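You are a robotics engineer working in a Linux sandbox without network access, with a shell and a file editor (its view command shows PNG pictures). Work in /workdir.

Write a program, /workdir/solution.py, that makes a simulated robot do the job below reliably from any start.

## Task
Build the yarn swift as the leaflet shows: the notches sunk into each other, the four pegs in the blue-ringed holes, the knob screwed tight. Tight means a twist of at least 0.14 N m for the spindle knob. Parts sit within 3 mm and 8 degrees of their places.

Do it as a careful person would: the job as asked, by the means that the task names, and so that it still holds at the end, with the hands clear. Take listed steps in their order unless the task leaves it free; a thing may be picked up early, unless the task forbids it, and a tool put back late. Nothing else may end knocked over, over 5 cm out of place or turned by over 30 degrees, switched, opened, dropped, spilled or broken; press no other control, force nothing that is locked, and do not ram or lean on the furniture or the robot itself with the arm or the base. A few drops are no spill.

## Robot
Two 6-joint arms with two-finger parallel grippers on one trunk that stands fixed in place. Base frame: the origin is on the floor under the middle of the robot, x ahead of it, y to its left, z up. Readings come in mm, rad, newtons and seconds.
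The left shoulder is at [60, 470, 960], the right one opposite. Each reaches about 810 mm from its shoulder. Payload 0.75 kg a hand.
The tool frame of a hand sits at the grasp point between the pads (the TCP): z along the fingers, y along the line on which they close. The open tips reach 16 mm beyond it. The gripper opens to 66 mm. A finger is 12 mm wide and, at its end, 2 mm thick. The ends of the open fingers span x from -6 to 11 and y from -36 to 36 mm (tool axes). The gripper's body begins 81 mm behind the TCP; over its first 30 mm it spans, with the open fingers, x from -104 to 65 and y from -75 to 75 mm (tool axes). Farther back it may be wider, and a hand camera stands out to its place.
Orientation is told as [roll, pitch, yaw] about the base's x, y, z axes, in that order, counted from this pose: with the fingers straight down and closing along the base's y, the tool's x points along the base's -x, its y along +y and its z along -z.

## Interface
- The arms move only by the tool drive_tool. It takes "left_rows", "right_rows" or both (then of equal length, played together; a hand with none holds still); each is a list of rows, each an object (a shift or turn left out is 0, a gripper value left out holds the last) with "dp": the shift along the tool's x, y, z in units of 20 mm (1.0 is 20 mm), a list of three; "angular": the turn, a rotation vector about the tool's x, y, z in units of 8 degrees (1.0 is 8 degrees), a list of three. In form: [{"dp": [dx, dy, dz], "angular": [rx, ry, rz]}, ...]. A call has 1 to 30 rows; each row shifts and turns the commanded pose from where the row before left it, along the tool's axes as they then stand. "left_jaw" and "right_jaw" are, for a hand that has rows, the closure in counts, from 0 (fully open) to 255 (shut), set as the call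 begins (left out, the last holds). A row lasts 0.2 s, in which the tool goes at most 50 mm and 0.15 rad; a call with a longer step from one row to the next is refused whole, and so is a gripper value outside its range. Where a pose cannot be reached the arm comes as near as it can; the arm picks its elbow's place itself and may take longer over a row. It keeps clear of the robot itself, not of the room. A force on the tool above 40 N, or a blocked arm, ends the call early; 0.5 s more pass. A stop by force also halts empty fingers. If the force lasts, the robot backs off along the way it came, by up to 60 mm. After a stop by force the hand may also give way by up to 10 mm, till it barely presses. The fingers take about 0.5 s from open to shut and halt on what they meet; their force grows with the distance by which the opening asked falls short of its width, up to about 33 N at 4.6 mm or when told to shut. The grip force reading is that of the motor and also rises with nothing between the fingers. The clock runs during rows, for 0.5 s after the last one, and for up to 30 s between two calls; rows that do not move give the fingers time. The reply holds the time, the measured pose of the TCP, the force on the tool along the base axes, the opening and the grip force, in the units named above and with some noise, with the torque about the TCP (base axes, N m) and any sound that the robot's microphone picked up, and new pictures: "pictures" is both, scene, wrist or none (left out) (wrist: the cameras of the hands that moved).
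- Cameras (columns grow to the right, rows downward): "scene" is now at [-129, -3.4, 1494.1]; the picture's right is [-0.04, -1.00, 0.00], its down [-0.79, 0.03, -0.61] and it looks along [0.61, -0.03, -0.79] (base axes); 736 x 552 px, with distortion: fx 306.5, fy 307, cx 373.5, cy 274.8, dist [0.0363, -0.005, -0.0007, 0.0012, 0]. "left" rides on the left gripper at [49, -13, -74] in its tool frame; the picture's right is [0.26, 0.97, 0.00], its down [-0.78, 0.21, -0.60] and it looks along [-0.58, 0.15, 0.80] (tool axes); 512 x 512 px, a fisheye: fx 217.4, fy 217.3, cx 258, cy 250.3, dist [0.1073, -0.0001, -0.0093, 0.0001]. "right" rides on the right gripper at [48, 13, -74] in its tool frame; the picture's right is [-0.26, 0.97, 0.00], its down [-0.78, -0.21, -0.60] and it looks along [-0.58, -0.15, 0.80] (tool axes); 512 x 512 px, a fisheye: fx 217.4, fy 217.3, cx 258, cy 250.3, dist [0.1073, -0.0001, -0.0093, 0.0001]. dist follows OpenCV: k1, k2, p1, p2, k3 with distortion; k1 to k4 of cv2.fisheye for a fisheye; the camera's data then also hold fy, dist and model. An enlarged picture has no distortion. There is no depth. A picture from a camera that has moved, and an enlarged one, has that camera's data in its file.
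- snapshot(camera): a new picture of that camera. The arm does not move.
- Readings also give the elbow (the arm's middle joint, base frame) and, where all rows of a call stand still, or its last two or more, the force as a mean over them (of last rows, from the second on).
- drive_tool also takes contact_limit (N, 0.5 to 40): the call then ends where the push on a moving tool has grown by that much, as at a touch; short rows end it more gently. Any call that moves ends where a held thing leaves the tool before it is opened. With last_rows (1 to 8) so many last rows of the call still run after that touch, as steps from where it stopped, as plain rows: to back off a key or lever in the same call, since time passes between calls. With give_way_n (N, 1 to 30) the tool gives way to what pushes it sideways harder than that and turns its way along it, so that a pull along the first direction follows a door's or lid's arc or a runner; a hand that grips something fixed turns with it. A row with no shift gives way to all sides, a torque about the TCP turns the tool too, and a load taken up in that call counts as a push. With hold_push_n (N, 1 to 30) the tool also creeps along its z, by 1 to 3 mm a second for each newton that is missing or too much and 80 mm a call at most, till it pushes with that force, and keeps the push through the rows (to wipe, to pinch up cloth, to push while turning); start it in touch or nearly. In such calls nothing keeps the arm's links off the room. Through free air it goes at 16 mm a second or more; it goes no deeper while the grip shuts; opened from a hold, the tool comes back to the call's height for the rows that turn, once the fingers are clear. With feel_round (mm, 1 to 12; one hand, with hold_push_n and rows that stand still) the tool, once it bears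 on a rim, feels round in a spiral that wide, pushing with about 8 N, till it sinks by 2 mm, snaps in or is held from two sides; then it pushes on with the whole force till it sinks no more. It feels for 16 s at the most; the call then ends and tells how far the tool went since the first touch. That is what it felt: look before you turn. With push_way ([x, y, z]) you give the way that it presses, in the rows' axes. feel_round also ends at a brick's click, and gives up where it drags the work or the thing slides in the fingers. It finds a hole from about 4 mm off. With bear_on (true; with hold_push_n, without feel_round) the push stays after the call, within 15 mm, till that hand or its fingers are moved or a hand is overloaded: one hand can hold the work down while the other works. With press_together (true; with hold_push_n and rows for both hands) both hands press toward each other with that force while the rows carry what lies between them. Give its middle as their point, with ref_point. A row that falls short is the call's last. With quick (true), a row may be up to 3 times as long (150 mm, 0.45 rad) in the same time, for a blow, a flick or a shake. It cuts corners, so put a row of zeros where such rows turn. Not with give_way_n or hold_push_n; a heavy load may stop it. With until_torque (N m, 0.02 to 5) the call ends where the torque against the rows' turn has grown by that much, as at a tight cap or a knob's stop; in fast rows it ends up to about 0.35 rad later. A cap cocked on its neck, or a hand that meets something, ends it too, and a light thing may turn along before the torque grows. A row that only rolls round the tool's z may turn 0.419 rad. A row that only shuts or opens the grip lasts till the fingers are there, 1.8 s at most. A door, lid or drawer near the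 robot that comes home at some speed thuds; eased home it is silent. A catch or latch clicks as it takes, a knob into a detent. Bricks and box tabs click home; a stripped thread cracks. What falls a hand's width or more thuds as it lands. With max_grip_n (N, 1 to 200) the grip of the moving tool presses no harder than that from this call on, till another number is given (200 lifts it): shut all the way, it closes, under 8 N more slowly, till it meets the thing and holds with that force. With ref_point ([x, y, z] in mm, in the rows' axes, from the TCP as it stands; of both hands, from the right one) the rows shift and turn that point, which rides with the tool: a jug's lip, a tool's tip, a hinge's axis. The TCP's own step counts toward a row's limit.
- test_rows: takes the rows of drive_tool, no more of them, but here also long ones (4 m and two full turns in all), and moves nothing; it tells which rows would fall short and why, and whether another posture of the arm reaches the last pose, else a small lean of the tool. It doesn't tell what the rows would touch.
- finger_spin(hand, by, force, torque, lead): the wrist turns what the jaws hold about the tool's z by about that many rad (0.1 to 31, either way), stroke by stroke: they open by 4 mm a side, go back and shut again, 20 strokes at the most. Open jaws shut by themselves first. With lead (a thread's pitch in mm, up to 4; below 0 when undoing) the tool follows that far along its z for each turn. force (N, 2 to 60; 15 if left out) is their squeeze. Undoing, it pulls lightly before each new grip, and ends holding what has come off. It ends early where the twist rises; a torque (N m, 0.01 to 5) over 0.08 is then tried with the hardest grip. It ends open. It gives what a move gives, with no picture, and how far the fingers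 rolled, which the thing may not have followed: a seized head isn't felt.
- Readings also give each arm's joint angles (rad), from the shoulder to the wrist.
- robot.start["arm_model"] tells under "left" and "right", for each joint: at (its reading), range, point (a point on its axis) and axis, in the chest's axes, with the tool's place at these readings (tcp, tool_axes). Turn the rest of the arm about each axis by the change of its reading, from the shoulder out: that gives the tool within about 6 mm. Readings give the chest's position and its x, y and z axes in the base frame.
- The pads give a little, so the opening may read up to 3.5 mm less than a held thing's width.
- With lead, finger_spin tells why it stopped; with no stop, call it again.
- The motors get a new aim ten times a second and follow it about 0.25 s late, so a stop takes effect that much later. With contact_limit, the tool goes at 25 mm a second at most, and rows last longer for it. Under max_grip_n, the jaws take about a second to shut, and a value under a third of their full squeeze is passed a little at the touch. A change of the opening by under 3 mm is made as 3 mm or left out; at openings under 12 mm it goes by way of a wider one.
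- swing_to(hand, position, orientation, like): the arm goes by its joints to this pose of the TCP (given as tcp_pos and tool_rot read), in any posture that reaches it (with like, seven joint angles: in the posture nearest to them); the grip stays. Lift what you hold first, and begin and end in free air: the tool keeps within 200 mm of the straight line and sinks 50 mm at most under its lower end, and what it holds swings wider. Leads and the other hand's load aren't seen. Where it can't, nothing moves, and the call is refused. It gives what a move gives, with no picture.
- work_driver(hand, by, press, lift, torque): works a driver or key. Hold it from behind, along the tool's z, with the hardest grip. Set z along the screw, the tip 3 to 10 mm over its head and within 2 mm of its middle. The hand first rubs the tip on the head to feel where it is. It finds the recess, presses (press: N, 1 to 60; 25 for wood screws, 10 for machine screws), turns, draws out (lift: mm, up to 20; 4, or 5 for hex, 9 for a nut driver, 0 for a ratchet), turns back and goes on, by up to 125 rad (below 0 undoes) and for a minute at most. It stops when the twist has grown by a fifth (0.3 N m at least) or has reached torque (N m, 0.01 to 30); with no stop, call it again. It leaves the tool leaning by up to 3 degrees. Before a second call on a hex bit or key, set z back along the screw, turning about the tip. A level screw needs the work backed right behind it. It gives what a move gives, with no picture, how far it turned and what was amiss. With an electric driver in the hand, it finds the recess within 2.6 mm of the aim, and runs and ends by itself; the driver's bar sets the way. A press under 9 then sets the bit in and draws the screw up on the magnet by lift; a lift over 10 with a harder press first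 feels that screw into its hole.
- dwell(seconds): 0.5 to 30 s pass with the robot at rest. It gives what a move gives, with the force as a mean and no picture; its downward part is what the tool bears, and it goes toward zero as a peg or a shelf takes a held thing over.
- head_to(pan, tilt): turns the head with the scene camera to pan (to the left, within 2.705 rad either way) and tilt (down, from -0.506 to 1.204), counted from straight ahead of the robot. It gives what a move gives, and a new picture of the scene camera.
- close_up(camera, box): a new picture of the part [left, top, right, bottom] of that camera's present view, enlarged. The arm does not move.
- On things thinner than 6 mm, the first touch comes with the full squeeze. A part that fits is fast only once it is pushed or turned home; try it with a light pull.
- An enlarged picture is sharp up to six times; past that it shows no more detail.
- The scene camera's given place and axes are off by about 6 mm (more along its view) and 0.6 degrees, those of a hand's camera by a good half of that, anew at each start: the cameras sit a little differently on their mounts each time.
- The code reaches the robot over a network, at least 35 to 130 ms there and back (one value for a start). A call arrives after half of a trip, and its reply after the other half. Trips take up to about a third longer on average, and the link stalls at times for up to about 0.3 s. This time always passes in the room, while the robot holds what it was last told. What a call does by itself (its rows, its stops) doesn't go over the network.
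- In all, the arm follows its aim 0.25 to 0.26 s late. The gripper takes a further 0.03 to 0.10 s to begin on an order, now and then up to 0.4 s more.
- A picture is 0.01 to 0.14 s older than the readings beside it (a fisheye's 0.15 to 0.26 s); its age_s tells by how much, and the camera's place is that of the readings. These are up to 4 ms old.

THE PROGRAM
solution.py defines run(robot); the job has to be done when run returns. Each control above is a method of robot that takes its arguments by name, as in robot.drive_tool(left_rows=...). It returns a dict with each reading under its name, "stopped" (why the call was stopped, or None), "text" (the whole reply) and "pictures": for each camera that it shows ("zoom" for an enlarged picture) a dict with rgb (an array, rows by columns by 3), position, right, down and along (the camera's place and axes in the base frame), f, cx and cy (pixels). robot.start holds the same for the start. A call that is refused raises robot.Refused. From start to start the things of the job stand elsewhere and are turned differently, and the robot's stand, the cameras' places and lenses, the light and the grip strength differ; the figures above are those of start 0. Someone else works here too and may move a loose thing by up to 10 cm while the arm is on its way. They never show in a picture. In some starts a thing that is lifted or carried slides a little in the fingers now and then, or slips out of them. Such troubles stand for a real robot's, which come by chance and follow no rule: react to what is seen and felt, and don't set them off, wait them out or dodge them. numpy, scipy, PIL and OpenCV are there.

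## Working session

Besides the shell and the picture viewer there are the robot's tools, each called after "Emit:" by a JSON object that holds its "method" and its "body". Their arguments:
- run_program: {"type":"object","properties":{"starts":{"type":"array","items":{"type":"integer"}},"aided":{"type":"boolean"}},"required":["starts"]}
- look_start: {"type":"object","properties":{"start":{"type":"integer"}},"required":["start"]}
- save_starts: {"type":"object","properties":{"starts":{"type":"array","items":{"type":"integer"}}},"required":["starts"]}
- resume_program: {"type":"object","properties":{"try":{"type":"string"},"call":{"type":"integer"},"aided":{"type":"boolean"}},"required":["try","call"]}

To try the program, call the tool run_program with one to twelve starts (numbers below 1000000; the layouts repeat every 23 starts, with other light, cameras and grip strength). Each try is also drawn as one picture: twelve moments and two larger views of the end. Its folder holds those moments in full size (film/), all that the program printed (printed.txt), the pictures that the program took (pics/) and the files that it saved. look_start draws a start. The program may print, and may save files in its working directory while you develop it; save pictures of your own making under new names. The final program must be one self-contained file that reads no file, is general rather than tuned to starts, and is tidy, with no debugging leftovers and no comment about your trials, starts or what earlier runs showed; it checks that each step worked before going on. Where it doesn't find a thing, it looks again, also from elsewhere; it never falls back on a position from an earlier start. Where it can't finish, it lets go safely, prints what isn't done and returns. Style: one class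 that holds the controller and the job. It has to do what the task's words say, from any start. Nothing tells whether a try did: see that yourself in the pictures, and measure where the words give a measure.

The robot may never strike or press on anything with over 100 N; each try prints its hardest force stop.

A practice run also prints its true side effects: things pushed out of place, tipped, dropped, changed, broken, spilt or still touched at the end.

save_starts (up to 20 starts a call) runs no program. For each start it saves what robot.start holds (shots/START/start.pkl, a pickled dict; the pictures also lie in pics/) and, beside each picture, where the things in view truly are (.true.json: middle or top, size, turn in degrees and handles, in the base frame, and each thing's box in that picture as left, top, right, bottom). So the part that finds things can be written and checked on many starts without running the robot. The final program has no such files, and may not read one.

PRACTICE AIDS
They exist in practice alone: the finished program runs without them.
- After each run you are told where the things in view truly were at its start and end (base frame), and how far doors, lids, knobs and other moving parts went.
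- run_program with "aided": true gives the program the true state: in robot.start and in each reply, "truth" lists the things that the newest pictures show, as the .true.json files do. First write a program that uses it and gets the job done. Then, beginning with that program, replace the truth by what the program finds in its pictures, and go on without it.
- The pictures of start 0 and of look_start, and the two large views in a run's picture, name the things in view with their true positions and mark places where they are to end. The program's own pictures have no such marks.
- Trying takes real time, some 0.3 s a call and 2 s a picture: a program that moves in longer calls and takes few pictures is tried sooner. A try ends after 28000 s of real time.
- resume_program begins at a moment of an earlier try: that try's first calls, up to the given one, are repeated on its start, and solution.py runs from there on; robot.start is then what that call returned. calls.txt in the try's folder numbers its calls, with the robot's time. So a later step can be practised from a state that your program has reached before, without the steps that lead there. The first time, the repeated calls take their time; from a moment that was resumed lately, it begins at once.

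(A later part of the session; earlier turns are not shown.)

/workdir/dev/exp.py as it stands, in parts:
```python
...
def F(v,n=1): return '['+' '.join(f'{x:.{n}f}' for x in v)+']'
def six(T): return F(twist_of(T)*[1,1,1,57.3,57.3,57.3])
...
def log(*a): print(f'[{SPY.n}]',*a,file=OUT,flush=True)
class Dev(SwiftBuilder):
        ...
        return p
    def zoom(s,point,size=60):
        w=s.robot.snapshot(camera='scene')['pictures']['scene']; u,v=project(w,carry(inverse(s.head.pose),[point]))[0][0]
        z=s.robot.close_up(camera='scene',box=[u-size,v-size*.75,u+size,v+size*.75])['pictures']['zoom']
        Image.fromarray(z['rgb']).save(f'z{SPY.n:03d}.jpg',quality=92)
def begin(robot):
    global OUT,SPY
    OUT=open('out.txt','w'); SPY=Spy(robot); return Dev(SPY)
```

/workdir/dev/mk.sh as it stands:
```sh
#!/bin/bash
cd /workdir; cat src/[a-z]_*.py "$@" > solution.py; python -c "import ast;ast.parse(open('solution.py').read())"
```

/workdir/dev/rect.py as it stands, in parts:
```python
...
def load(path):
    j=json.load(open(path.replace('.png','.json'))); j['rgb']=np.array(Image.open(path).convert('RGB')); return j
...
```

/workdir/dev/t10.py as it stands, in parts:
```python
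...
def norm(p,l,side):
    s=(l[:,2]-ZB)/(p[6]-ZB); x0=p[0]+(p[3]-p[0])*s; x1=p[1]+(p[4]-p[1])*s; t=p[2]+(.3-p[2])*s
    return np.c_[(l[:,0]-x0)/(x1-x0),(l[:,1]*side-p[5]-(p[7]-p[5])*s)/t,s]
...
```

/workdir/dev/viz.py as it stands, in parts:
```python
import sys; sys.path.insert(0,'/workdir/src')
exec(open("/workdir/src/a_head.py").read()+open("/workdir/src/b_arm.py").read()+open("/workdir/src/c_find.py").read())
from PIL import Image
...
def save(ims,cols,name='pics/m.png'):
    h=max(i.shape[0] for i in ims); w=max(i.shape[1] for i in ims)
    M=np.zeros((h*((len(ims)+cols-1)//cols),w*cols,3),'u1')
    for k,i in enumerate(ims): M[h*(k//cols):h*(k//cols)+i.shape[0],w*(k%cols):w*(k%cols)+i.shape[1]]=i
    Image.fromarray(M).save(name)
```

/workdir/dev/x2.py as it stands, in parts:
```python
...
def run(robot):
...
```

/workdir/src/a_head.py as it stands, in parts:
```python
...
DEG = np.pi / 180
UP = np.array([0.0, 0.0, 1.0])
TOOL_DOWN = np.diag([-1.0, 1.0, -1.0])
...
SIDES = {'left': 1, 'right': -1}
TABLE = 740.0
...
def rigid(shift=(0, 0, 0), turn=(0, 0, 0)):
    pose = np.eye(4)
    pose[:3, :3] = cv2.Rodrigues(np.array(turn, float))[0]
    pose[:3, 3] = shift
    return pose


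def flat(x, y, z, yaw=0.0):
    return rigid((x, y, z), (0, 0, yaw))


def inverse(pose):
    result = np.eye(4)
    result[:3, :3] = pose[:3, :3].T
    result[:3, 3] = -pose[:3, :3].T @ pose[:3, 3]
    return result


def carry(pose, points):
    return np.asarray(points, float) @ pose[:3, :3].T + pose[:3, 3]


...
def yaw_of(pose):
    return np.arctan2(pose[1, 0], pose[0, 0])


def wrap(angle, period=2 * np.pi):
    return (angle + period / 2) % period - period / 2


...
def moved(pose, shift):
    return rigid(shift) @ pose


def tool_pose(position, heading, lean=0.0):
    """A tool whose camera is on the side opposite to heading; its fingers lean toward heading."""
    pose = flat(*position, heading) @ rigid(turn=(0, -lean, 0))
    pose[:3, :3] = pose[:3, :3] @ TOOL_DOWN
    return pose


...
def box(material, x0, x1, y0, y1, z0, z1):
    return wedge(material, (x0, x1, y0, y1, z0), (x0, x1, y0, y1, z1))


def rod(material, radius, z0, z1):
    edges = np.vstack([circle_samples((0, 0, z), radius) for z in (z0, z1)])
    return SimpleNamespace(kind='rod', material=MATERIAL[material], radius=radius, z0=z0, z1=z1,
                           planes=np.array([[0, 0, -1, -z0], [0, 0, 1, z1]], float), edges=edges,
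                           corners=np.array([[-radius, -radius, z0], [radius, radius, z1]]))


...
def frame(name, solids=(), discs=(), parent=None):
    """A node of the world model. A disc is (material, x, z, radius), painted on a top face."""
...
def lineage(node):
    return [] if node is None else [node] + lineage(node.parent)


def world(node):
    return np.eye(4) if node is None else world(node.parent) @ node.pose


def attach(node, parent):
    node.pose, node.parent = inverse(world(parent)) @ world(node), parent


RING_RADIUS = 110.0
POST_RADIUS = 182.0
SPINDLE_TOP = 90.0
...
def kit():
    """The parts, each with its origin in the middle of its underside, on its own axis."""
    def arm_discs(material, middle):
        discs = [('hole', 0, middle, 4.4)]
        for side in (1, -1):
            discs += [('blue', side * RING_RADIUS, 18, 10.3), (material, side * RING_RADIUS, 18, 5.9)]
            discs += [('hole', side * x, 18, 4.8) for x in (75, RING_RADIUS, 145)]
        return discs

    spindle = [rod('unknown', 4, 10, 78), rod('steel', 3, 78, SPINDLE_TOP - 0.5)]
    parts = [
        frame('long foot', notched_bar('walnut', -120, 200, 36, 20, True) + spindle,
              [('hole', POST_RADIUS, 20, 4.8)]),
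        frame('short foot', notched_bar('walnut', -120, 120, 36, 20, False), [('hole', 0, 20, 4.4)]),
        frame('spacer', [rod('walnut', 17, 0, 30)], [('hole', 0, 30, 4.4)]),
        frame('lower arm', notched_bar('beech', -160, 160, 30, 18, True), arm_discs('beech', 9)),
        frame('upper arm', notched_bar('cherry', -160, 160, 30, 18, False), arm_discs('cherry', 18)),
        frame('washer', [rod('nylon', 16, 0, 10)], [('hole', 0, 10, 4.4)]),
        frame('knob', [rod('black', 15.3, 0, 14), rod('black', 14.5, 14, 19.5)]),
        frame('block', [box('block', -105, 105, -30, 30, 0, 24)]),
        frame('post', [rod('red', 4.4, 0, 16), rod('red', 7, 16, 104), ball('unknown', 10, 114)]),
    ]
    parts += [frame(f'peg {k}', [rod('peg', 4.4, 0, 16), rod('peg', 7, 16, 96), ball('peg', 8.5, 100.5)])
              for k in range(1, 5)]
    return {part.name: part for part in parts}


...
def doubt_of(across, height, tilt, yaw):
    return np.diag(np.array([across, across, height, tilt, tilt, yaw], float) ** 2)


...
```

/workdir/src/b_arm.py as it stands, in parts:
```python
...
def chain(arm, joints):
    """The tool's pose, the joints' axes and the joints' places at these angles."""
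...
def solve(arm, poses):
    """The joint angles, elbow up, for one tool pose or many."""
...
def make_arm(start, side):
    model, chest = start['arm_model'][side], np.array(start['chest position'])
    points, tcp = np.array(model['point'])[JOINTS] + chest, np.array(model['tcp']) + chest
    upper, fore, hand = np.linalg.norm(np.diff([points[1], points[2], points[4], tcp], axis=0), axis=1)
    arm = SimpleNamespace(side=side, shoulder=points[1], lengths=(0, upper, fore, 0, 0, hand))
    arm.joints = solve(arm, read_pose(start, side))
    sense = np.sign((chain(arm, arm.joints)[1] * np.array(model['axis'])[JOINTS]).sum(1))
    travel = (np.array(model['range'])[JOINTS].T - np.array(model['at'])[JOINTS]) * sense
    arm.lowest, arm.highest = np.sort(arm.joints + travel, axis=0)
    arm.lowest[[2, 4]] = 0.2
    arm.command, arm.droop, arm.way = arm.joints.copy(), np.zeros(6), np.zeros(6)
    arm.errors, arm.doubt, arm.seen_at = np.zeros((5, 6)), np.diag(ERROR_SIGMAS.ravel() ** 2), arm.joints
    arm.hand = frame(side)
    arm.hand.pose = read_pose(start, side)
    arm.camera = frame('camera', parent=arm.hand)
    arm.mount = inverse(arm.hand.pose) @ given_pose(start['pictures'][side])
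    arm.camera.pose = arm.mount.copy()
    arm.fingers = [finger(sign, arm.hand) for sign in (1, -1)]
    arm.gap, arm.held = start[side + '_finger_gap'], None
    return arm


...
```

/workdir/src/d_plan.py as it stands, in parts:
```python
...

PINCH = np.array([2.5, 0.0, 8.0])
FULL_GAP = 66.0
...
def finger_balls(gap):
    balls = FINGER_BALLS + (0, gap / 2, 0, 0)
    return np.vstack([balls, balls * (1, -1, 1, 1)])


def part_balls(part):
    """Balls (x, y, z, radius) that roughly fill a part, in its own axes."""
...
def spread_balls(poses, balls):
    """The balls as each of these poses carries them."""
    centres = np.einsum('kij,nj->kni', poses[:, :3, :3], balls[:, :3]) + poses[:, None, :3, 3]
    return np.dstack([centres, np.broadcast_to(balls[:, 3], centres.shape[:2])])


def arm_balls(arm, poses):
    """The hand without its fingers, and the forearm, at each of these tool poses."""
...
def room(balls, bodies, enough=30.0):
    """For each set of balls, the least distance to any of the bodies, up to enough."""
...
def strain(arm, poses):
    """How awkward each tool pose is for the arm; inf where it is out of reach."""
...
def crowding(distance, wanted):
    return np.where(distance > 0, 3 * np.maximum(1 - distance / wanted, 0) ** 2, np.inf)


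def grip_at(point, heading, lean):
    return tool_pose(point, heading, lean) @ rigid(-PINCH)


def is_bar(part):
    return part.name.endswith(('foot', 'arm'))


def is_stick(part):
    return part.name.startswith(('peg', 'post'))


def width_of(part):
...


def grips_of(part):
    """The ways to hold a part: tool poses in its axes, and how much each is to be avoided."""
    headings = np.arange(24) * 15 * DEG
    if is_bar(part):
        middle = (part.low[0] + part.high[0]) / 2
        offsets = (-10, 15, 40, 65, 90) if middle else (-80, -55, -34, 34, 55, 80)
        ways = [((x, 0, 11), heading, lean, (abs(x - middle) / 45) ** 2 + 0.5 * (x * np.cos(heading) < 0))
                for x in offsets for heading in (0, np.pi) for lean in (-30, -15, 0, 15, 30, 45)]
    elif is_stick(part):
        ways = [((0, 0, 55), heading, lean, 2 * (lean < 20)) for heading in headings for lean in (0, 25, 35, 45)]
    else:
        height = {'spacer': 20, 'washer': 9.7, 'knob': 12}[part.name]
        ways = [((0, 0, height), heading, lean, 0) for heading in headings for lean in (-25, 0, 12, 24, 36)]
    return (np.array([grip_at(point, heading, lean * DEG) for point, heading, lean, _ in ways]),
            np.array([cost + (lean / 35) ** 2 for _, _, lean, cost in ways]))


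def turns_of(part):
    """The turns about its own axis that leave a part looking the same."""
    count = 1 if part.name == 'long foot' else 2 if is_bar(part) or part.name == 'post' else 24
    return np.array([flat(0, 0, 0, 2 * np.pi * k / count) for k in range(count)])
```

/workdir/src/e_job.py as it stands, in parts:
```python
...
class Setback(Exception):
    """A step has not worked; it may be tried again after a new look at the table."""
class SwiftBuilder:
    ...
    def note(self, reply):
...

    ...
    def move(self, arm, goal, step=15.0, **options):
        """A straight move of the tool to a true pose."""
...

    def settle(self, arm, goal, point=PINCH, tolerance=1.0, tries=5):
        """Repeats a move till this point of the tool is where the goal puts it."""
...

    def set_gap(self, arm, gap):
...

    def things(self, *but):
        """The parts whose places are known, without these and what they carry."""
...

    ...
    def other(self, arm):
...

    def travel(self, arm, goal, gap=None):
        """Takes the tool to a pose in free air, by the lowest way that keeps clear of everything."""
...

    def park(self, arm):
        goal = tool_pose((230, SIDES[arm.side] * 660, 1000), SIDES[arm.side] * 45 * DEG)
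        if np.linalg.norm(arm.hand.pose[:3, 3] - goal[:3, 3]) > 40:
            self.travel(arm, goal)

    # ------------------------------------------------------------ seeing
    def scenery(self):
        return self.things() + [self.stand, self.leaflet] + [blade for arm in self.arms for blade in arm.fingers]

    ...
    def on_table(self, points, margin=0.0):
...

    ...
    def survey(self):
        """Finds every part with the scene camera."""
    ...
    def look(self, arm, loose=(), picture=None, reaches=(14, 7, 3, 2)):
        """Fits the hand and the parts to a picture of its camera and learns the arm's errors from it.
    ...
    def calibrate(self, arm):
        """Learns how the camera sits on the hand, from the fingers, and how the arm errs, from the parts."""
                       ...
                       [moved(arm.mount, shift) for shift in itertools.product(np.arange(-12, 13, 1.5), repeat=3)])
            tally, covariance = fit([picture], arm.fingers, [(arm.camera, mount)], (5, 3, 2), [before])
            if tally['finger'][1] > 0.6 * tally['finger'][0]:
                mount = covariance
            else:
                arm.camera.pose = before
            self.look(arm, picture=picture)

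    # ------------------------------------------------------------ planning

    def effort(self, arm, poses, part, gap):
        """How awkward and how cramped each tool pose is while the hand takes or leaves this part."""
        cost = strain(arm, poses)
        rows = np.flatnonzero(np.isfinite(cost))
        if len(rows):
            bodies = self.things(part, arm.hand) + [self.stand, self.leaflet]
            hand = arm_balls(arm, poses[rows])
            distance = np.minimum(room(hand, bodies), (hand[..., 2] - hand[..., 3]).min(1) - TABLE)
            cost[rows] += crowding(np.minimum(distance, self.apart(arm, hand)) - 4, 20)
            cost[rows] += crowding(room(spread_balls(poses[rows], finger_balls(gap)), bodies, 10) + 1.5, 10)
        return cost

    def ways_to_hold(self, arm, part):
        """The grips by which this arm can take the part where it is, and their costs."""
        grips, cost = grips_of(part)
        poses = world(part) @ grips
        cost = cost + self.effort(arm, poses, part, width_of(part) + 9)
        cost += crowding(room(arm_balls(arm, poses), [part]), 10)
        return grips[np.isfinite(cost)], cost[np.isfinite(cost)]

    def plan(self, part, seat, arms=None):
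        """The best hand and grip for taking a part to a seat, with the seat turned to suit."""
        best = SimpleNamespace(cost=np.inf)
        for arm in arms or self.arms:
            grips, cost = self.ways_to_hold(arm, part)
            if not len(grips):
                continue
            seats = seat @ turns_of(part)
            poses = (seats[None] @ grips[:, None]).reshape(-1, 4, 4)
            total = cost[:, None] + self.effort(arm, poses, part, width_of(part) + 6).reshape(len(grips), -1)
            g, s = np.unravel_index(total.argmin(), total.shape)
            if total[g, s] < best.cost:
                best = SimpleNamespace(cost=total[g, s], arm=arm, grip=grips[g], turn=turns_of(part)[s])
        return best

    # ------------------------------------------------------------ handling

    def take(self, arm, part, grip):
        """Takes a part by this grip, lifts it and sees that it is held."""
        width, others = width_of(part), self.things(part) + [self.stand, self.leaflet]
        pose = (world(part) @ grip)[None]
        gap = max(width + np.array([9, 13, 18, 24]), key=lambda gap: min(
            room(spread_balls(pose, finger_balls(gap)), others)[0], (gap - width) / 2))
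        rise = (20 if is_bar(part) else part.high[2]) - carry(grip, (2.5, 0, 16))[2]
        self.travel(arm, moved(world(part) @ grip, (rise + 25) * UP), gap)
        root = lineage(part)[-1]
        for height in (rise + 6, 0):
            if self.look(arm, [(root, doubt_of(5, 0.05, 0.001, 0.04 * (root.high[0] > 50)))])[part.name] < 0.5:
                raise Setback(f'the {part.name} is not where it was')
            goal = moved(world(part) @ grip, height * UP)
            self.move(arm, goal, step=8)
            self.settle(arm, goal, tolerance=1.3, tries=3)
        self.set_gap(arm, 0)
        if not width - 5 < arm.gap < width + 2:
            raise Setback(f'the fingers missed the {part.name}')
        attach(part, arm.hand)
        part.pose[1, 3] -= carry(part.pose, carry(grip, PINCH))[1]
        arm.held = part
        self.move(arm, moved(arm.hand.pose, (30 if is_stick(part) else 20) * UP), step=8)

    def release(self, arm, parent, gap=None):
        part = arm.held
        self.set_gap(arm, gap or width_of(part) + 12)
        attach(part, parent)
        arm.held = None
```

View /workdir/pics/m.png

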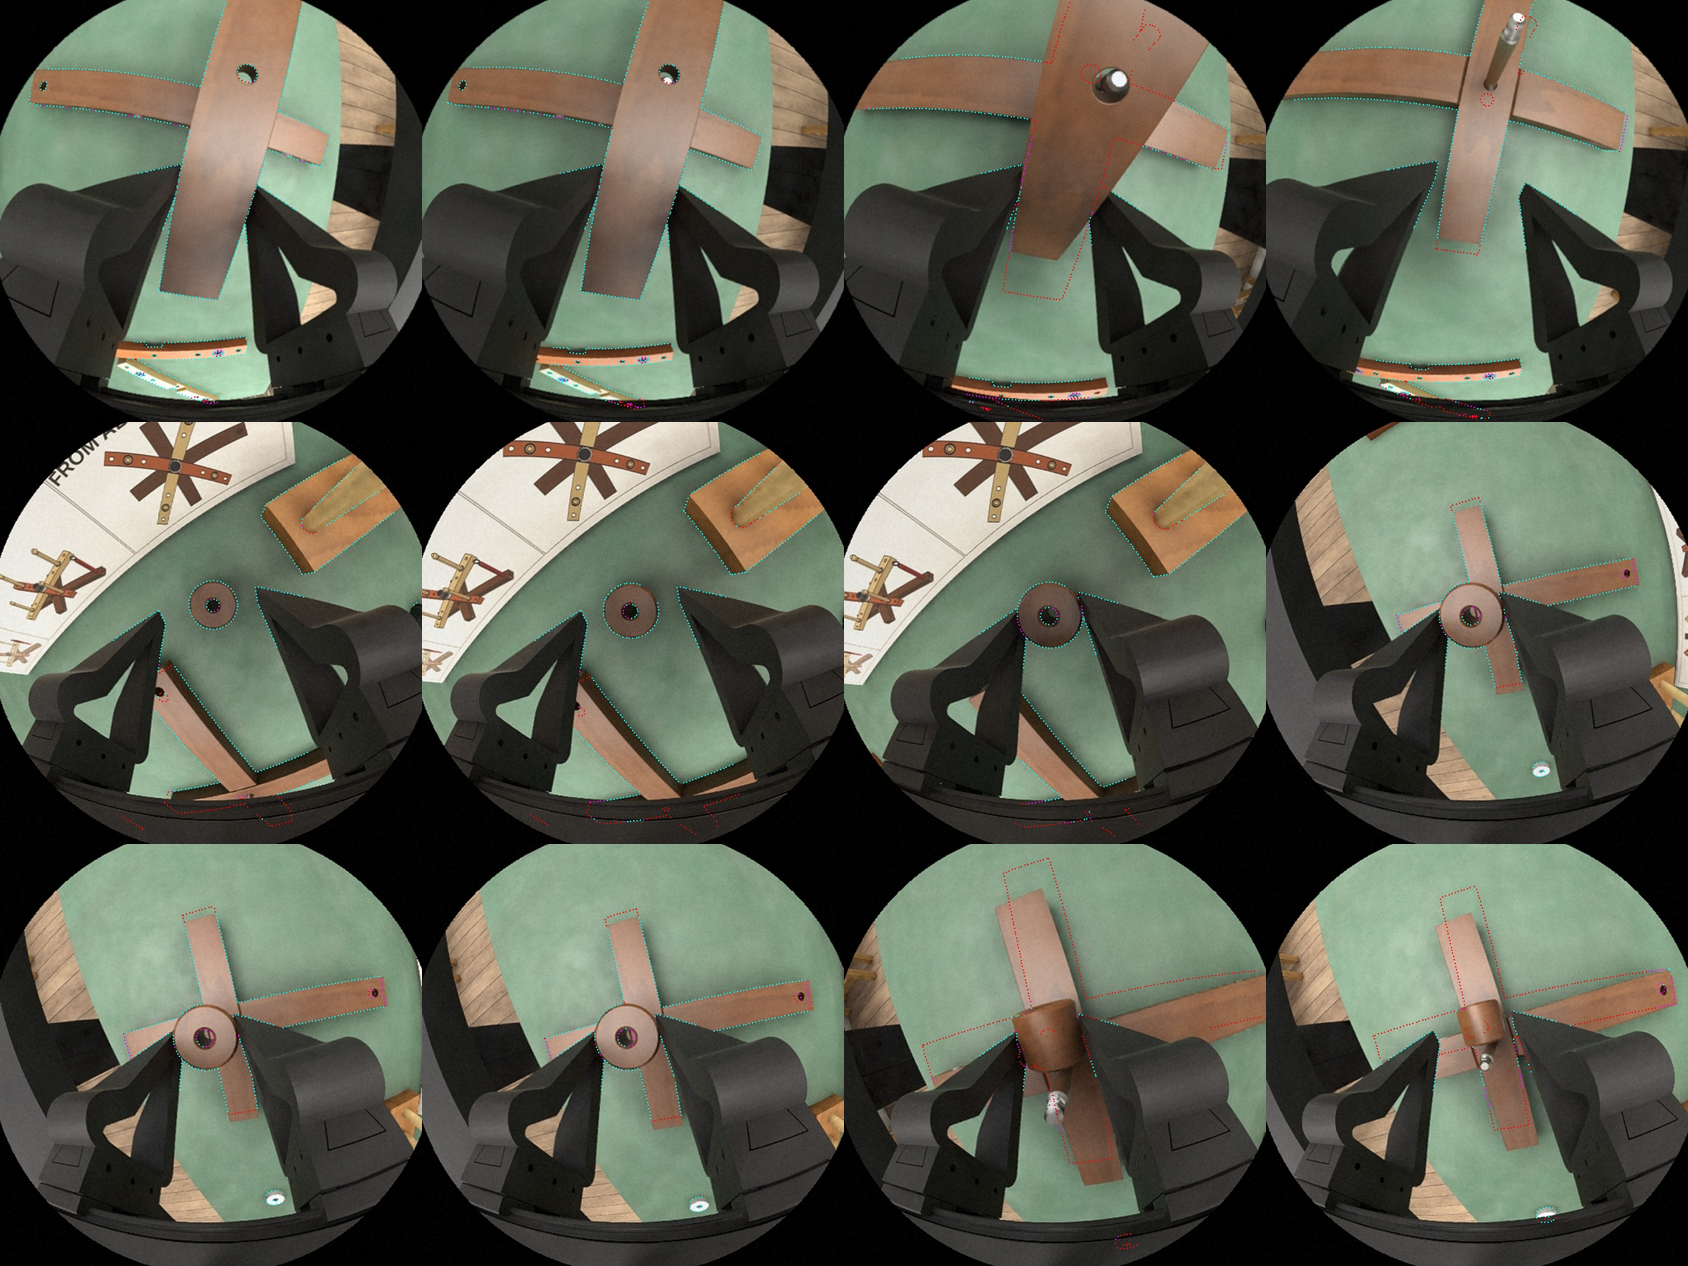

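```bash
cd /workdir && rm -f pics/m.png; head -12 runs/012_start3/calls.txt | cut -c1-150; python - <<'E'
from PIL import Image
import glob
def raw(run,n):
    o=sorted(glob.glob(f'runs/{run}/o*.jpg')); p=[f for f in sorted(glob.glob(f'runs/{run}/pics/*.png')) if ('left' in f or 'right' in f) and '/000_' not in f]
    return p[o.index(f'runs/{run}/o{n:03d}.jpg')]
ims=[]
for f,b in ((raw('012_start3',65),(340,20,512,192)),(raw('012_start3',70),(250,90,350,190)),(raw('013_start1',51),(270,50,380,160)),(raw('013_start1',68),(190,180,310,300)),(raw('013_start1',79),(190,180,370,360)),(raw('013_start1',54),(230,0,360,130))):
    ims.append(Image.open(f).crop(b).resize((400,400),Image.BICUBIC))
M=Image.new('RGB',(1200,800))
for i,m in enumerate(ims): M.paste(m,(400*(i%3),400*(i//3)))
M.save('pics/m.png')
E
```

```text
1 6.6 s drive_tool
2 9.4 s drive_tool
3 16.1 s drive_tool
4 18.2 s drive_tool
5 19.4 s head_to
6 19.6 s close_up
7 19.7 s close_up
8 19.8 s close_up
9 32.0 s drive_tool
10 33.0 s drive_tool
11 33.1 s snapshot
12 39.7 s drive_tool
```

View /workdir/pics/m.png

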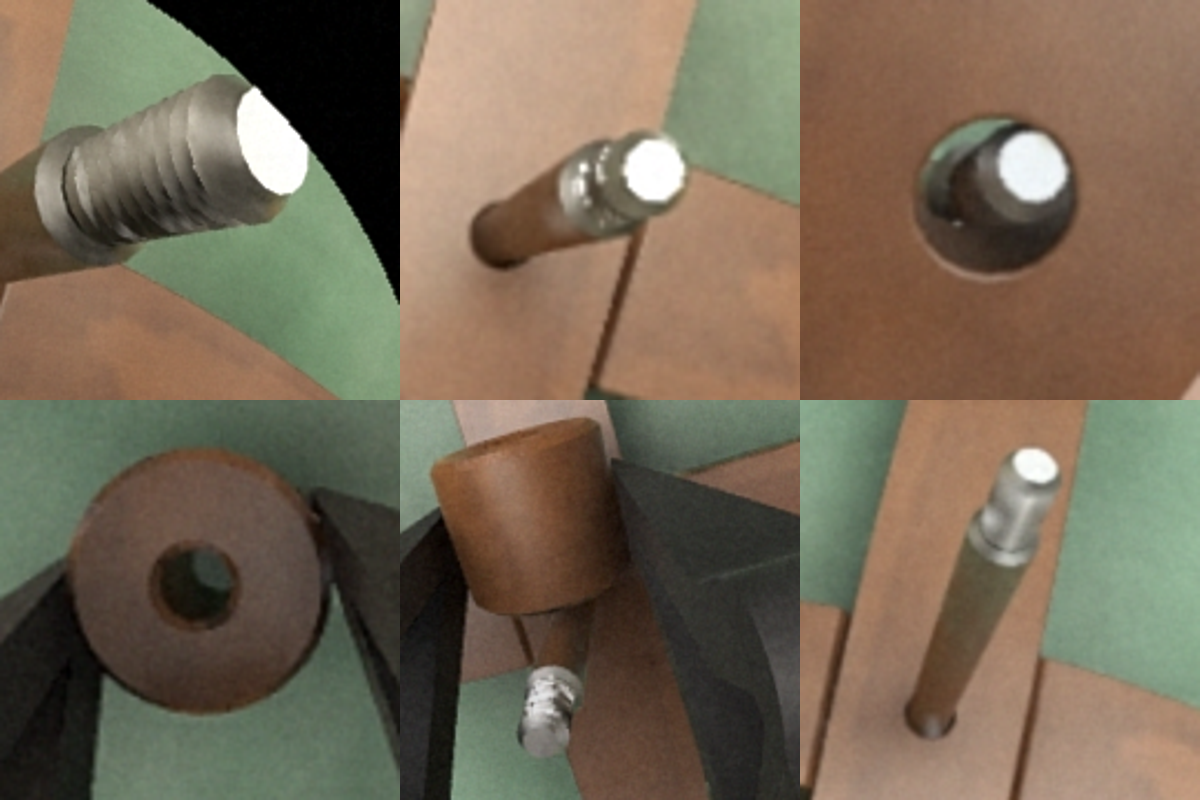

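```bash
cd /workdir && cat > dev/t13.py <<'E'
from viz import *
import pickle,sys
np.set_printoptions(precision=1)
L=pickle.load(open(sys.argv[1]+'/lag.pkl','rb'))
for h in SIDES:
  for l in L:
    if l['h']!=h or not l['free']: continue
    P=np.vstack([l['q0'],l['path']]); d=np.diff(P,axis=0); run=np.zeros(6)
    for x in d: run=np.where(np.sign(x)*np.sign(run)<0,x,run+x)
    f=lambda v:' '.join(f'{x:5.0f}' for x in np.clip(v*1000,-99,99))
    print(h[0],len(d),'\trun',f(run[:5]),' | lag',f((l['cmd']-l['q'])[:5]),' | err',f((l['q']-P[-1])[:5]),'| load',np.round(l['load'][1:3],2).tolist(),(l['held'] or '')[:3])
E
python dev/t13.py runs/013_start1
```

```text
l 40 	run    99   -99    99     1   -99  | lag    -7   -23    -6    20     2  | err    10    11    12   -20    -6 | load [0.51, 0.58] 
l 28 	run   -99    99   -99    20   -99  | lag    -3     7   -13    15     4  | err    -4    -0     2    -2    -5 | load [0.79, 0.56] 
l 13 	run   -99    99   -99    44    99  | lag    -6    15   -21     9    12  | err     0    -9     8     6    -2 | load [0.94, 0.59] 
l 16 	run    99   -99    99    99   -99  | lag    -1   -14     3    23    -3  | err     0     1    -8   -11     6 | load [0.82, 0.59] 
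l 15 	run    99   -99    99   -99    99  | lag    -5   -11    -5    18    12  | err     5    -2     4    -7    -5 | load [0.68, 0.55] 
l 23 	run    99   -99    99     7    99  | lag   -16   -27    -3    23     6  | err    13    14    -0    -3     4 | load [0.51, 0.58] 
l 37 	run   -99    99   -99    99   -99  | lag     4    11   -13    -1     1  | err   -19    -7    -2    23    -1 | load [0.87, 0.47] 
l 4 	run    16    49     8     1   -45  | lag     8    12     2     6     7  | err    -8    -4    -4     5    -6 | load [0.87, 0.45] 
l 1 	run     8     4     4    -5     6  | lag     5     8     4     4     5  | err    -2     2    -4    -2     7 | load [0.87, 0.45] 
l 3 	run     1    51     5    23   -60  | lag     2    11     7    16    -0  | err     3    -2    -4    -7     0 | load [0.87, 0.43] 
l 1 	run    -3     2     4     7    -0  | lag    -1    11     5     2     4  | err    -1    -1    -1    10     0 | load [0.87, 0.43] 
l 3 	run    -0   -47    -1   -19    46  | lag     2   -16    -2    11     9  | err    -1     2     1    -9    -1 | load [0.87, 0.45] sho
l 56 	run     0    99    38   -99   -46  | lag    -1     9    -1    -3     3  | err    -0     0     5     9    -2 | load [1.17, 0.61] sho
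l 2 	run    37   -43    99   -99   -99  | lag     1   -30    10     1    -6  | err     3    16    -8     1     7 | load [1.16, 0.6] sho
l 1 	run    -3   -16     8    -1    -7  | lag    -4   -31     8     3    -6  | err     1     9    -2     1     4 | load [1.15, 0.6] sho
l 1 	run    -1    -9     2    -1    -4  | lag    -0   -24    -3    -0     1  | err    -3    -3    10     2    -5 | load [1.15, 0.6] sho
l 1 	run     3     3   -10    -2     5  | lag     6     1   -11    -1     0  | err    -2    -2     1     1     6 | load [1.15, 0.61] sho
l 4 	run    -0   -75   -10    17    79  | lag     2   -27    -4     5    -4  | err     0     3    -7     1     7 | load [1.15, 0.59] 
l 37 	run    99   -99    99    99    99  | lag   -17   -19   -16    25    16  | err    21    -7    21   -20   -16 | load [0.49, 0.59] 
r 32 	run   -99   -99    99    -2   -99  | lag     7   -16     3   -19    -6  | err    -9     4     3    16     2 | load [0.51, 0.58] 
r 28 	run    99    99   -99   -16   -99  | lag    -5     5    -4    -4    -7  | err    12     6    -3    -7     3 | load [0.79, 0.56] 
r 13 	run    99    99   -99    47    99  | lag     1     4    -6     3    -0  | err     0     3    -0    -5     2 | load [0.95, 0.58] 
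r 15 	run   -99   -99    99   -89   -99  | lag     1   -22    13    -6    -6  | err    -5     4    -6     1    -2 | load [0.83, 0.59] 
r 15 	run   -99   -99    99    97    99  | lag    -4   -16    11    -8     3  | err     2    -4    -2     8    -1 | load [0.69, 0.55] 
r 22 	run   -99   -99    99    -9    99  | lag     4   -13     4   -16    -1  | err    -7    -5     6     6     4 | load [0.51, 0.58] 
r 34 	run    -0    99    77   -99   -99  | lag    -1    -3    20   -11   -15  | err     6    12   -13    -2     8 | load [1.12, 0.57] 
r 2 	run    -4    24     3    -8   -28  | lag    -3    -2    15    -5   -16  | err    -0     5    -1    -6     5 | load [1.12, 0.57] 
r 1 	run     0    -5     1     6    -5  | lag     0   -29    16    -6   -15  | err    -0     5    -2     4     1 | load [1.13, 0.57] 
r 1 	run     0    -5     2    -4    -1  | lag     0   -31    17    -5   -11  | err    -0     5    -2    -6     1 | load [1.13, 0.57] 
r 1 	run     0    -5     2     6    -1  | lag     0   -34    20    -4   -14  | err    -0     6    -4     2     4 | load [1.13, 0.57] 
r 3 	run     0    38    -1   -14   -38  | lag    -0    -4    11    -9   -18  | err     0    -3     1     1     2 | load [1.13, 0.56] 
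r 3 	run     0   -36    -1    11    32  | lag     0   -36    13    -0   -14  | err    -0     6    -1    -3     5 | load [1.13, 0.57] spa
r 48 	run    99   -99    99    99   -99  | lag     2   -22    10    12    -6  | err     1   -10     8   -14   -14 | load [0.89, 0.55] spa
r 2 	run    -9    43    -0    30    -7  | lag    -4     7     8    14    -9  | err     1   -10    -0    -8    -3 | load [0.9, 0.54] spa
r 1 	run    -1    10     0     8     3  | lag    -2     6     5     3     3  | err     1    -4     3     7    -6 | load [0.9, 0.54] spa
r 1 	run    -1     4    -3    -7     6  | lag    -2     4    -2     7     3  | err     1    -0     2    -7    -3 | load [0.9, 0.53] spa
r 4 	run     0   -96   -14   -88    94  | lag    -0   -18    -8     2    -0  | err    -1    -2     7     1     2 | load [0.89, 0.5] 
```

```bash
cd /workdir && python - <<'E'
s=open('src/d_plan.py').read()
s=s.replace("PINCH = np.array([2.5, 0.0, 8.0])","PINCH = np.array([1.0, 0.0, 8.0])")
a=s.index("def grips_of"); b=s.index("def turns_of")
s=s[:a]+'''def grips_of(part, to_mount):
    """The ways to hold a part: tool poses in its axes, and how much each is to be avoided."""
    headings = np.arange(24) * 15 * DEG
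    if is_bar(part):
        balance = 34 if part.name == 'long foot' else 0
        height = 14 if to_mount and part.name in ('short foot', 'upper arm') else 11
        ways = [((balance + x, 0, height), heading, lean, (x / 30) ** 2)
                for x in ((0,) if to_mount else (-75, -50, -25, 0, 25, 50, 75, 100, -100))
                for heading in (0, np.pi) for lean in (-25, -12, 0, 12, 24, 35, 45)]
    elif is_stick(part):
        ways = [((0, 0, 50), heading, lean, (lean < 20) * 1.0) for heading in headings for lean in (0, 12, 24, 34, 44)]
    elif to_mount and part.name == 'knob':
        ways = [((-PINCH[0] * np.cos(heading), -PINCH[0] * np.sin(heading), 12), heading, 0, 0) for heading in headings]
    else:
        height = {'spacer': 20, 'washer': 9.7, 'knob': 12}[part.name]
        ways = [((0, 0, height), heading, lean, 0) for heading in headings for lean in (-25, 0, 12, 24, 36)]
    return (np.array([grip_at(point, heading, lean * DEG) for point, heading, lean, _ in ways]),
            np.array([cost + (lean / 35) ** 2 for _, _, lean, cost in ways]))


'''+s[b:]
s+='''

def bar_balls(x0, x1, radius, z, yaw=0.0):
    along = np.linspace(x0 + radius, x1 - radius, int((x1 - x0) / 22))
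    return np.column_stack([along * np.cos(yaw), along * np.sin(yaw), 0 * along + z, 0 * along + radius])


def flats(xs, ys, yaws):
    return np.array([flat(x, y, TABLE, yaw) for x in xs for y in ys for yaw in yaws])


# What the swift takes up, in the long foot's axes: its feet, and its arms with the pegs.
FEET = np.vstack([bar_balls(-120, 200, 19, 10), bar_balls(-120, 120, 19, 10, np.pi / 2)])
CROWN = np.vstack([bar_balls(-160, 160, 16, 59, yaw) for yaw in (np.pi / 4, -np.pi / 4)])
SHADE = CROWN * (1, 1, 0.2, 1)

# The steps of the leaflet: what each part sits on, where, and how far above its seat it first meets it.
SEATS = {
    'short foot': ('long foot', flat(0, 0, 0, np.pi / 2), 80), 'spacer': ('long foot', flat(0, 0, 20), 70),
    'lower arm': ('long foot', flat(0, 0, 50, np.pi / 4), 40), 'upper arm': ('lower arm', flat(0, 0, 0, np.pi / 2), 31),
    'washer': ('long foot', flat(0, 0, 68), 22), 'knob': ('long foot', flat(0, 0, 78), 12),
    'peg 1': ('lower arm', flat(RING_RADIUS, 0, 2), 16), 'peg 2': ('lower arm', flat(-RING_RADIUS, 0, 2), 16),
    'peg 3': ('upper arm', flat(RING_RADIUS, 0, 2), 16), 'peg 4': ('upper arm', flat(-RING_RADIUS, 0, 2), 16),
    'post': ('long foot', flat(POST_RADIUS, 0, 4), 16),
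}
'''
open('src/d_plan.py','w').write(s)

s=open('src/b_arm.py').read()
s=s.replace("arm.hand = frame(side)","arm.hand = frame(side, [box('unknown', -110, 24, -90, 90, -140, -78)])")
open('src/b_arm.py','w').write(s)

s=open('src/a_head.py').read()
s=s.replace("""spindle = [rod('unknown', 4, 10, 78), rod('steel', 3, 78, SPINDLE_TOP - 0.5)]""","""spindle = [rod('unknown', 4, 10, 78), rod('unknown', 3.2, 78, SPINDLE_TOP)]""")
s=s.replace("[rod('walnut', 17, 0, 30)], [('hole', 0, 30, 4.4)])","[rod('walnut', 17, 1, 29), rod('walnut', 16, 0, 30)], [('hole', 0, 30, 5.3)])")
open('src/a_head.py','w').write(s)

s=open('src/e_job.py').read()
s=s.replace("[blade for arm in self.arms for blade in arm.fingers]","[node for arm in self.arms for node in arm.fingers + [arm.hand]]")
s=s.replace('''    def park(self, arm):
        goal = tool_pose((230, SIDES[arm.side] * 660, 1000), SIDES[arm.side] * 45 * DEG)
        if np.linalg.norm(arm.hand.pose[:3, 3] - goal[:3, 3]) > 40:
            self.travel(arm, goal)
''','''    def anchor(self, arm):
        """Gives the arm one pose by its numbers, so that all later rows start from a known command."""
        pose = chain(arm, arm.joints)[0]
        angles = Rotation.from_matrix(pose[:3, :3] @ TOOL_DOWN).as_euler('xyz')
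        self.note(self.robot.swing_to(hand=arm.side, position=pose[:3, 3].tolist(), orientation=angles.tolist()))
        arm.command, arm.droop = solve(arm, pose), np.zeros(6)

    def park(self, arm):
        goal = tool_pose((230, SIDES[arm.side] * 660, 1000), SIDES[arm.side] * 45 * DEG)
        if np.linalg.norm(arm.hand.pose[:3, 3] - goal[:3, 3]) > 40:
            self.travel(arm, goal)
''')
a=s.index("    # ------------------------------------------------------------ planning")
s=s[:a]+'''    # ------------------------------------------------------------ planning

    def effort(self, arm, poses, part, gap):
        """How awkward and how cramped each tool pose is while the hand takes or leaves this part."""
        _, first, copies = np.unique(poses.round(3).reshape(-1, 16) + 0.0, return_index=True, return_inverse=True, axis=0)
        poses = poses[first]
        cost = strain(arm, poses)
        rows = np.flatnonzero(np.isfinite(cost))
        if len(rows):
            bodies = self.things(part, arm.hand) + [self.stand, self.leaflet]
            hand = arm_balls(arm, poses[rows])
            distance = np.minimum(room(hand, bodies), (hand[..., 2] - hand[..., 3]).min(1) - TABLE)
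            cost[rows] += crowding(distance - 3, 20)
            cost[rows] += crowding(room(spread_balls(poses[rows], finger_balls(gap)), bodies, 10) + 1.5, 10)
        return cost[copies.ravel()]

    def plan(self, part, seat, to_mount=False):
        """The best hand and grip for taking a part to a seat, with the turn of the seat that suits."""
        best, turns = SimpleNamespace(cost=np.inf), turns_of(part)
        for arm in self.arms:
            grips, cost = grips_of(part, to_mount)
            poses = world(part) @ grips
            cost = cost + self.effort(arm, poses, part, width_of(part) + 9)
            cost += crowding(room(arm_balls(arm, poses), [part]), 10)
            grips, cost = grips[np.isfinite(cost)], cost[np.isfinite(cost)]
            if not len(grips):
                continue
            poses = (seat @ turns @ grips[:, None]).reshape(-1, 4, 4)
            if to_mount:
                poses = moved(poses, self.drop_of(part) * UP)
            total = cost[:, None] + self.effort(arm, poses, part, width_of(part) + 6).reshape(len(grips), -1)
            g, t = np.unravel_index(total.argmin(), total.shape)
            if total[g, t] < best.cost:
                best = SimpleNamespace(cost=total[g, t], arm=arm, grip=grips[g], turn=turns[t])
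        return best

    @staticmethod
    def drop_of(part):
        """How high above its seat the fingers have to leave a part, for the bar that crosses under them."""
        return {'short foot': 16.0, 'upper arm': 14.0}.get(part.name, 0.0)

    def in_the_way(self, part, sites):
        """For each place of the long foot, whether this part would hinder the work there."""
        clear = room(spread_balls(sites, FEET[:14] if part.name == 'short foot' else FEET), [part])
        if part.name in ('upper arm', 'washer', 'knob'):
            clear = np.minimum(clear, room(spread_balls(sites, SHADE), [part], 60) - (0 if is_bar(part) else 28))
        return clear < (14 if is_bar(part) else 24)

    def choose_site(self):
        """Where the long foot should lie: on the table, in reach of both hands, with little to clear away."""
        foot, block = self.parts['long foot'], self.parts['block']
        sites = flats(np.arange(320, 480, 12), np.arange(-130, 131, 20), np.arange(24) * 15 * DEG)
        sites = np.concatenate([[foot.pose], sites])
        cost = np.r_[0, np.full(len(sites) - 1, 2.0)]
        far = np.array([np.linalg.norm(sites[:, :2, 3] - arm.shoulder[:2] - arm.errors[2, :2], axis=1) for arm in self.arms])
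        cost += np.minimum((np.maximum(far - 535, 0) / 36) ** 2, 8).sum(0) + 20 * (far.min(0) > 580)
        feet, crown = spread_balls(sites, FEET), spread_balls(sites, CROWN)
        cost += 1.5 * (~self.on_table(feet, 18)).sum(1) + 20 * (~self.on_table(feet, -15)).any(1)
        cost += crowding(room(crown, [self.stand], 60) - 12, 40)
        fixed = [part for part in self.things() if block in lineage(part)] + [self.leaflet]
        cost += crowding(room(feet, fixed, 60) - 12, 40) + crowding(room(crown, fixed, 100) - 25, 70)
        hole = sites[:, :2, 3] + POST_RADIUS * sites[:, :2, 0]
        nearest = min(self.arms, key=lambda arm: np.linalg.norm(world(block)[:2, 3] - arm.shoulder[:2]))
        cost += (np.maximum(np.linalg.norm(hole - nearest.shoulder[:2], axis=1) - 560, 0) / 50) ** 2
        cost += (np.maximum(290 - hole[:, 0], 0) / 30) ** 2
        for part in self.things(foot, block):
            cost += self.in_the_way(part, sites) * (3.0 if is_bar(part) else 2.0)
        options = []
        for k in np.argsort(cost)[:400]:
            if options and cost[k] > min(options)[0]:
                break
            aside = {part.name for part in self.things(foot, block) if self.in_the_way(part, sites[[k]])[0]}
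            self.found -= aside
            options.append((cost[k] + (k and min(self.plan(foot, sites[k]).cost / 2, 6)), k))
            self.found |= aside
        return sites[min(options)[1]]

    def choose_spot(self, part, site, seat, to_mount):
        """A free spot on the table for a part, clear of the site, from which it can go on to its seat."""
        spots = flats(np.arange(270, 600, 22), np.arange(-594, 600, 22), np.arange(12) * 15 * DEG if is_bar(part) else [0])
        if part.name == 'long foot':
            spots = np.concatenate([spots, spots @ flat(0, 0, 0, np.pi)])
        balls = spread_balls(spots, part_balls(part))
        keep = self.on_table(balls, 25).all(1) & (balls[..., 0].min(1) > 250)
        spots, balls = spots[keep], balls[keep]
        cost = crowding(room(balls, self.things(part) + [self.leaflet], 60) - 20, 35)
        if part.name != 'long foot':
            swift = frame('swift', [rod('unknown', 165 if part.name not in ('short foot', 'spacer') else 125, 0, 20),
                                    box('unknown', 0, 200, -18, 18, 0, 20)])
            swift.pose = site
            cost += crowding(room(balls, [swift], 60) - 15, 30)
        far = [np.linalg.norm(spots[:, :2, 3] - arm.shoulder[:2], axis=1) for arm in self.arms]
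        start, parent, best = part.pose, part.parent, SimpleNamespace(cost=np.inf)
        cost += np.linalg.norm(spots[:, :2, 3] - world(part)[:2, 3], axis=1) / 400
        for reach in (np.min(far, 0), np.max(far, 0) - 60):
            ranking = cost + (np.maximum(reach - 520, 0) / 45) ** 2
            for _ in range(7):
                k = ranking.argmin()
                if not np.isfinite(ranking[k]):
                    break
                alike = np.linalg.norm(spots[:, :2, 3] - spots[k, :2, 3], axis=1) < 70
                ranking[alike & (np.abs(spots[:, :2, 0] @ spots[k, :2, 0]) > 0.9)] = np.inf
                option = self.plan(part, spots[k])
                if option.cost + cost[k] < best.cost:
                    part.pose, part.parent = spots[k], None
                    option.cost += cost[k] + min(self.plan(part, seat, to_mount).cost, 12)
                    part.pose, part.parent = start, parent
                    if option.cost < best.cost:
                        best, best.spot = option, spots[k] @ option.turn
        return best

    # ------------------------------------------------------------ handling

    def take(self, arm, part, grip):
        """Takes a part by this grip, lifts it and sees that it is held."""
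        self.park(self.other(arm))
        width, others = width_of(part), self.things(part) + [self.stand, self.leaflet]
        pose = (world(part) @ grip)[None]
        gap = max(width + np.array([9, 13, 18, 24]), key=lambda gap: min(
            room(spread_balls(pose, finger_balls(gap)), others)[0], (gap - width) / 2))
        rise = (20 if is_bar(part) else part.high[2]) - carry(grip, (2.5, 0, 16))[2]
        self.travel(arm, moved(world(part) @ grip, (rise + 25) * UP), gap)
        root = lineage(part)[-1]
        for height in (rise + 6, 0):
            if self.look(arm, [(root, doubt_of(5, 0.05, 0.001, 0.04 * (root.high[0] > 50)))])[part.name] < 0.5:
                raise Setback(f'the {part.name} is not where it was')
            goal = moved(world(part) @ grip, height * UP)
            self.move(arm, goal, step=8)
            self.settle(arm, goal, tolerance=1.3, tries=3)
        self.set_gap(arm, 0)
        if not width - 5 < arm.gap < width + 2:
            raise Setback(f'the fingers missed the {part.name}')
        attach(part, arm.hand)
        part.pose[1, 3] -= carry(part.pose, carry(grip, PINCH))[1]
        arm.held = part
        self.move(arm, moved(arm.hand.pose, (30 if is_stick(part) else 20) * UP), step=8)
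        self.look(arm)

    def release(self, arm, parent):
        part = arm.held
        self.set_gap(arm, width_of(part) + 10)
        attach(part, parent)
        arm.held = None

    def carry_to(self, part, plan, spot):
        """Takes a part and sets it down on the table."""
        arm = plan.arm
        self.take(arm, part, plan.grip)
        self.travel(arm, moved(spot, 22 * UP) @ inverse(part.pose))
        self.look(arm)
        self.move(arm, moved(spot, 6 * UP) @ inverse(part.pose), step=8)
        self.move(arm, moved(spot, -1.5 * UP) @ inverse(part.pose), step=4, free=False)
        self.release(arm, None)
        part.pose = flat(*part.pose[:2, 3], TABLE, yaw_of(part.pose))
        self.move(arm, moved(arm.hand.pose, 45 * UP))
        self.look(arm, [(part, doubt_of(4, 0.05, 0.001, 0.04 * is_bar(part)))])

    def lay_long_foot(self):
        foot, block = self.parts['long foot'], self.parts['block']
        site = self.choose_site()
        for part in self.things(foot, block):
            if self.in_the_way(part, site[None])[0]:
                seat = site @ SEATS['lower arm'][1] @ SEATS[part.name][1] if part.name == 'upper arm' else site @ SEATS[part.name][1]
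                plan = self.choose_spot(part, site, moved(seat, 0 * UP), True)
                self.carry_to(part, plan, plan.spot)
        if np.abs(site - foot.pose).max() > 8 or abs(wrap(yaw_of(site) - yaw_of(foot.pose))) > 0.05:
            plan = self.plan(foot, site)
            if plan.cost > 12:
                plan = self.choose_spot(foot, site, site, False)
                self.carry_to(foot, plan, plan.spot)
                plan = self.plan(foot, site)
            self.carry_to(foot, plan, site)

    def fetch(self, part, seat):
        """Takes a part in a grip that suits its seat, by way of a spot on the table if need be."""
        plan = self.plan(part, seat, True)
        if plan.cost > 9 and not is_stick(part):
            detour = self.choose_spot(part, self.parts['long foot'].pose, seat, True)
            if detour.cost < plan.cost:
                self.carry_to(part, detour, detour.spot)
                plan = self.plan(part, seat, True)
        if not np.isfinite(plan.cost):
            raise Setback(f'no hand can take the {part.name} to its place')
        self.take(plan.arm, part, plan.grip)
        return plan

    def lower(self, arm, parent, seat, entry, end):
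        """Lowers the held part over the spindle or into its hole, backing off and aiming anew where it catches."""
        part, foot = arm.held, self.parts['long foot']

        def goal(height):
            return world(parent) @ moved(seat, height * UP) @ inverse(part.pose)

        def height_now():
            return (inverse(world(parent) @ seat) @ world(part))[2, 3]

        self.travel(arm, goal(entry + 20))
        aim = entry + 5
        for attempt in range(10):
            self.look(arm, [(foot, doubt_of(4, 0.05, 0.001, 0.03))])
            self.move(arm, goal(aim), step=5)
            self.look(arm)
            self.settle(arm, goal(aim), carry(part.pose, (0, 0, 0)), 1.0, 3)
            height = height_now()
            while height > end + 1.5:
                target = max(height - (10 if height > entry - 16 else 16), end - 1)
                self.move(arm, goal(target), step=4, free=False)
                if height_now() > height - 0.45 * (height - target):
                    break
                height = height_now()
            else:
                return
            aim = height_now() + 5
            self.move(arm, moved(arm.hand.pose, 5 * UP), free=False)
        raise Setback(f'the {part.name} does not go down')
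'''
open('src/e_job.py','w').write(s)

s=open('dev/exp.py').read()
a=s.index("    def plan(s"); b=s.index("    def zoom")
s=s[:a]+'''    def take(s,arm,part,grip):
        log('TAKE',part.name,arm.side,'at',F(carry(grip,PINCH),0),'z',F(grip[:3,2],2),'cpu',round(time.process_time()))
        super().take(arm,part,grip)
    def choose_site(s):
        t=time.process_time(); r=super().choose_site(); log('SITE',six(r),'from',six(s.parts['long foot'].pose),round(time.process_time()-t,1)); return r
    def choose_spot(s,part,*a):
        t=time.process_time(); r=super().choose_spot(part,*a); log('SPOT',part.name,r.cost,six(r.spot) if r.cost<1e9 else '',round(time.process_time()-t,1)); return r
'''+s[b:]
open('dev/exp.py','w').write(s)
E
cat > dev/x2.py <<'E'
def mount(b,name,end=None,release=True):
    part=b.parts[name]; parent,seat,entry=SEATS[name]; parent=b.parts[parent]
    p=b.fetch(part,world(parent)@seat); arm=p.arm; seat=seat@p.turn
    rel=lambda t:log('REL',t,six(inverse(world(parent)@seat)@world(part)))
    b.lower(arm,parent,seat,entry,b.drop_of(part) if end is None else end); b.look(arm); rel('low')
    if not release: return arm
    b.release(arm,parent); part.pose=seat
    b.move(arm,moved(arm.hand.pose,45*UP)); b.look(arm,[(part,doubt_of(1,5,.03,.03*is_bar(part)))]); rel('left')
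    part.pose=flat(*seat[:3,3],yaw_of(part.pose))
    return arm
def start(b):
    for arm in b.arms: b.anchor(arm)
    pic=b.survey(); log('survey',time.process_time())
    for arm in b.arms: b.calibrate(arm); b.park(arm)
    b.stand.pose=rigid(np.mean([arm.errors[2,:3] for arm in b.arms],0))
def keep(b,name):
    pickle.dump({k:v for k,v in b.__dict__.items() if k!='robot'},open(name+'.pkl','wb')); log('STATE',name)
def run(robot):
    b=begin(robot); start(b); P=b.parts; foot=P['long foot']
    b.lay_long_foot()
    for n in list(SEATS)[:5]: mount(b,n)
    keep(b,'washer')
    arm=mount(b,'knob',9,False)
    keep(b,'knob')
    b.zoom(world(foot)[:3,3]+70*UP,45)
E
dev/mk.sh dev/exp.py dev/x2.py
```

```text
(no output)
```

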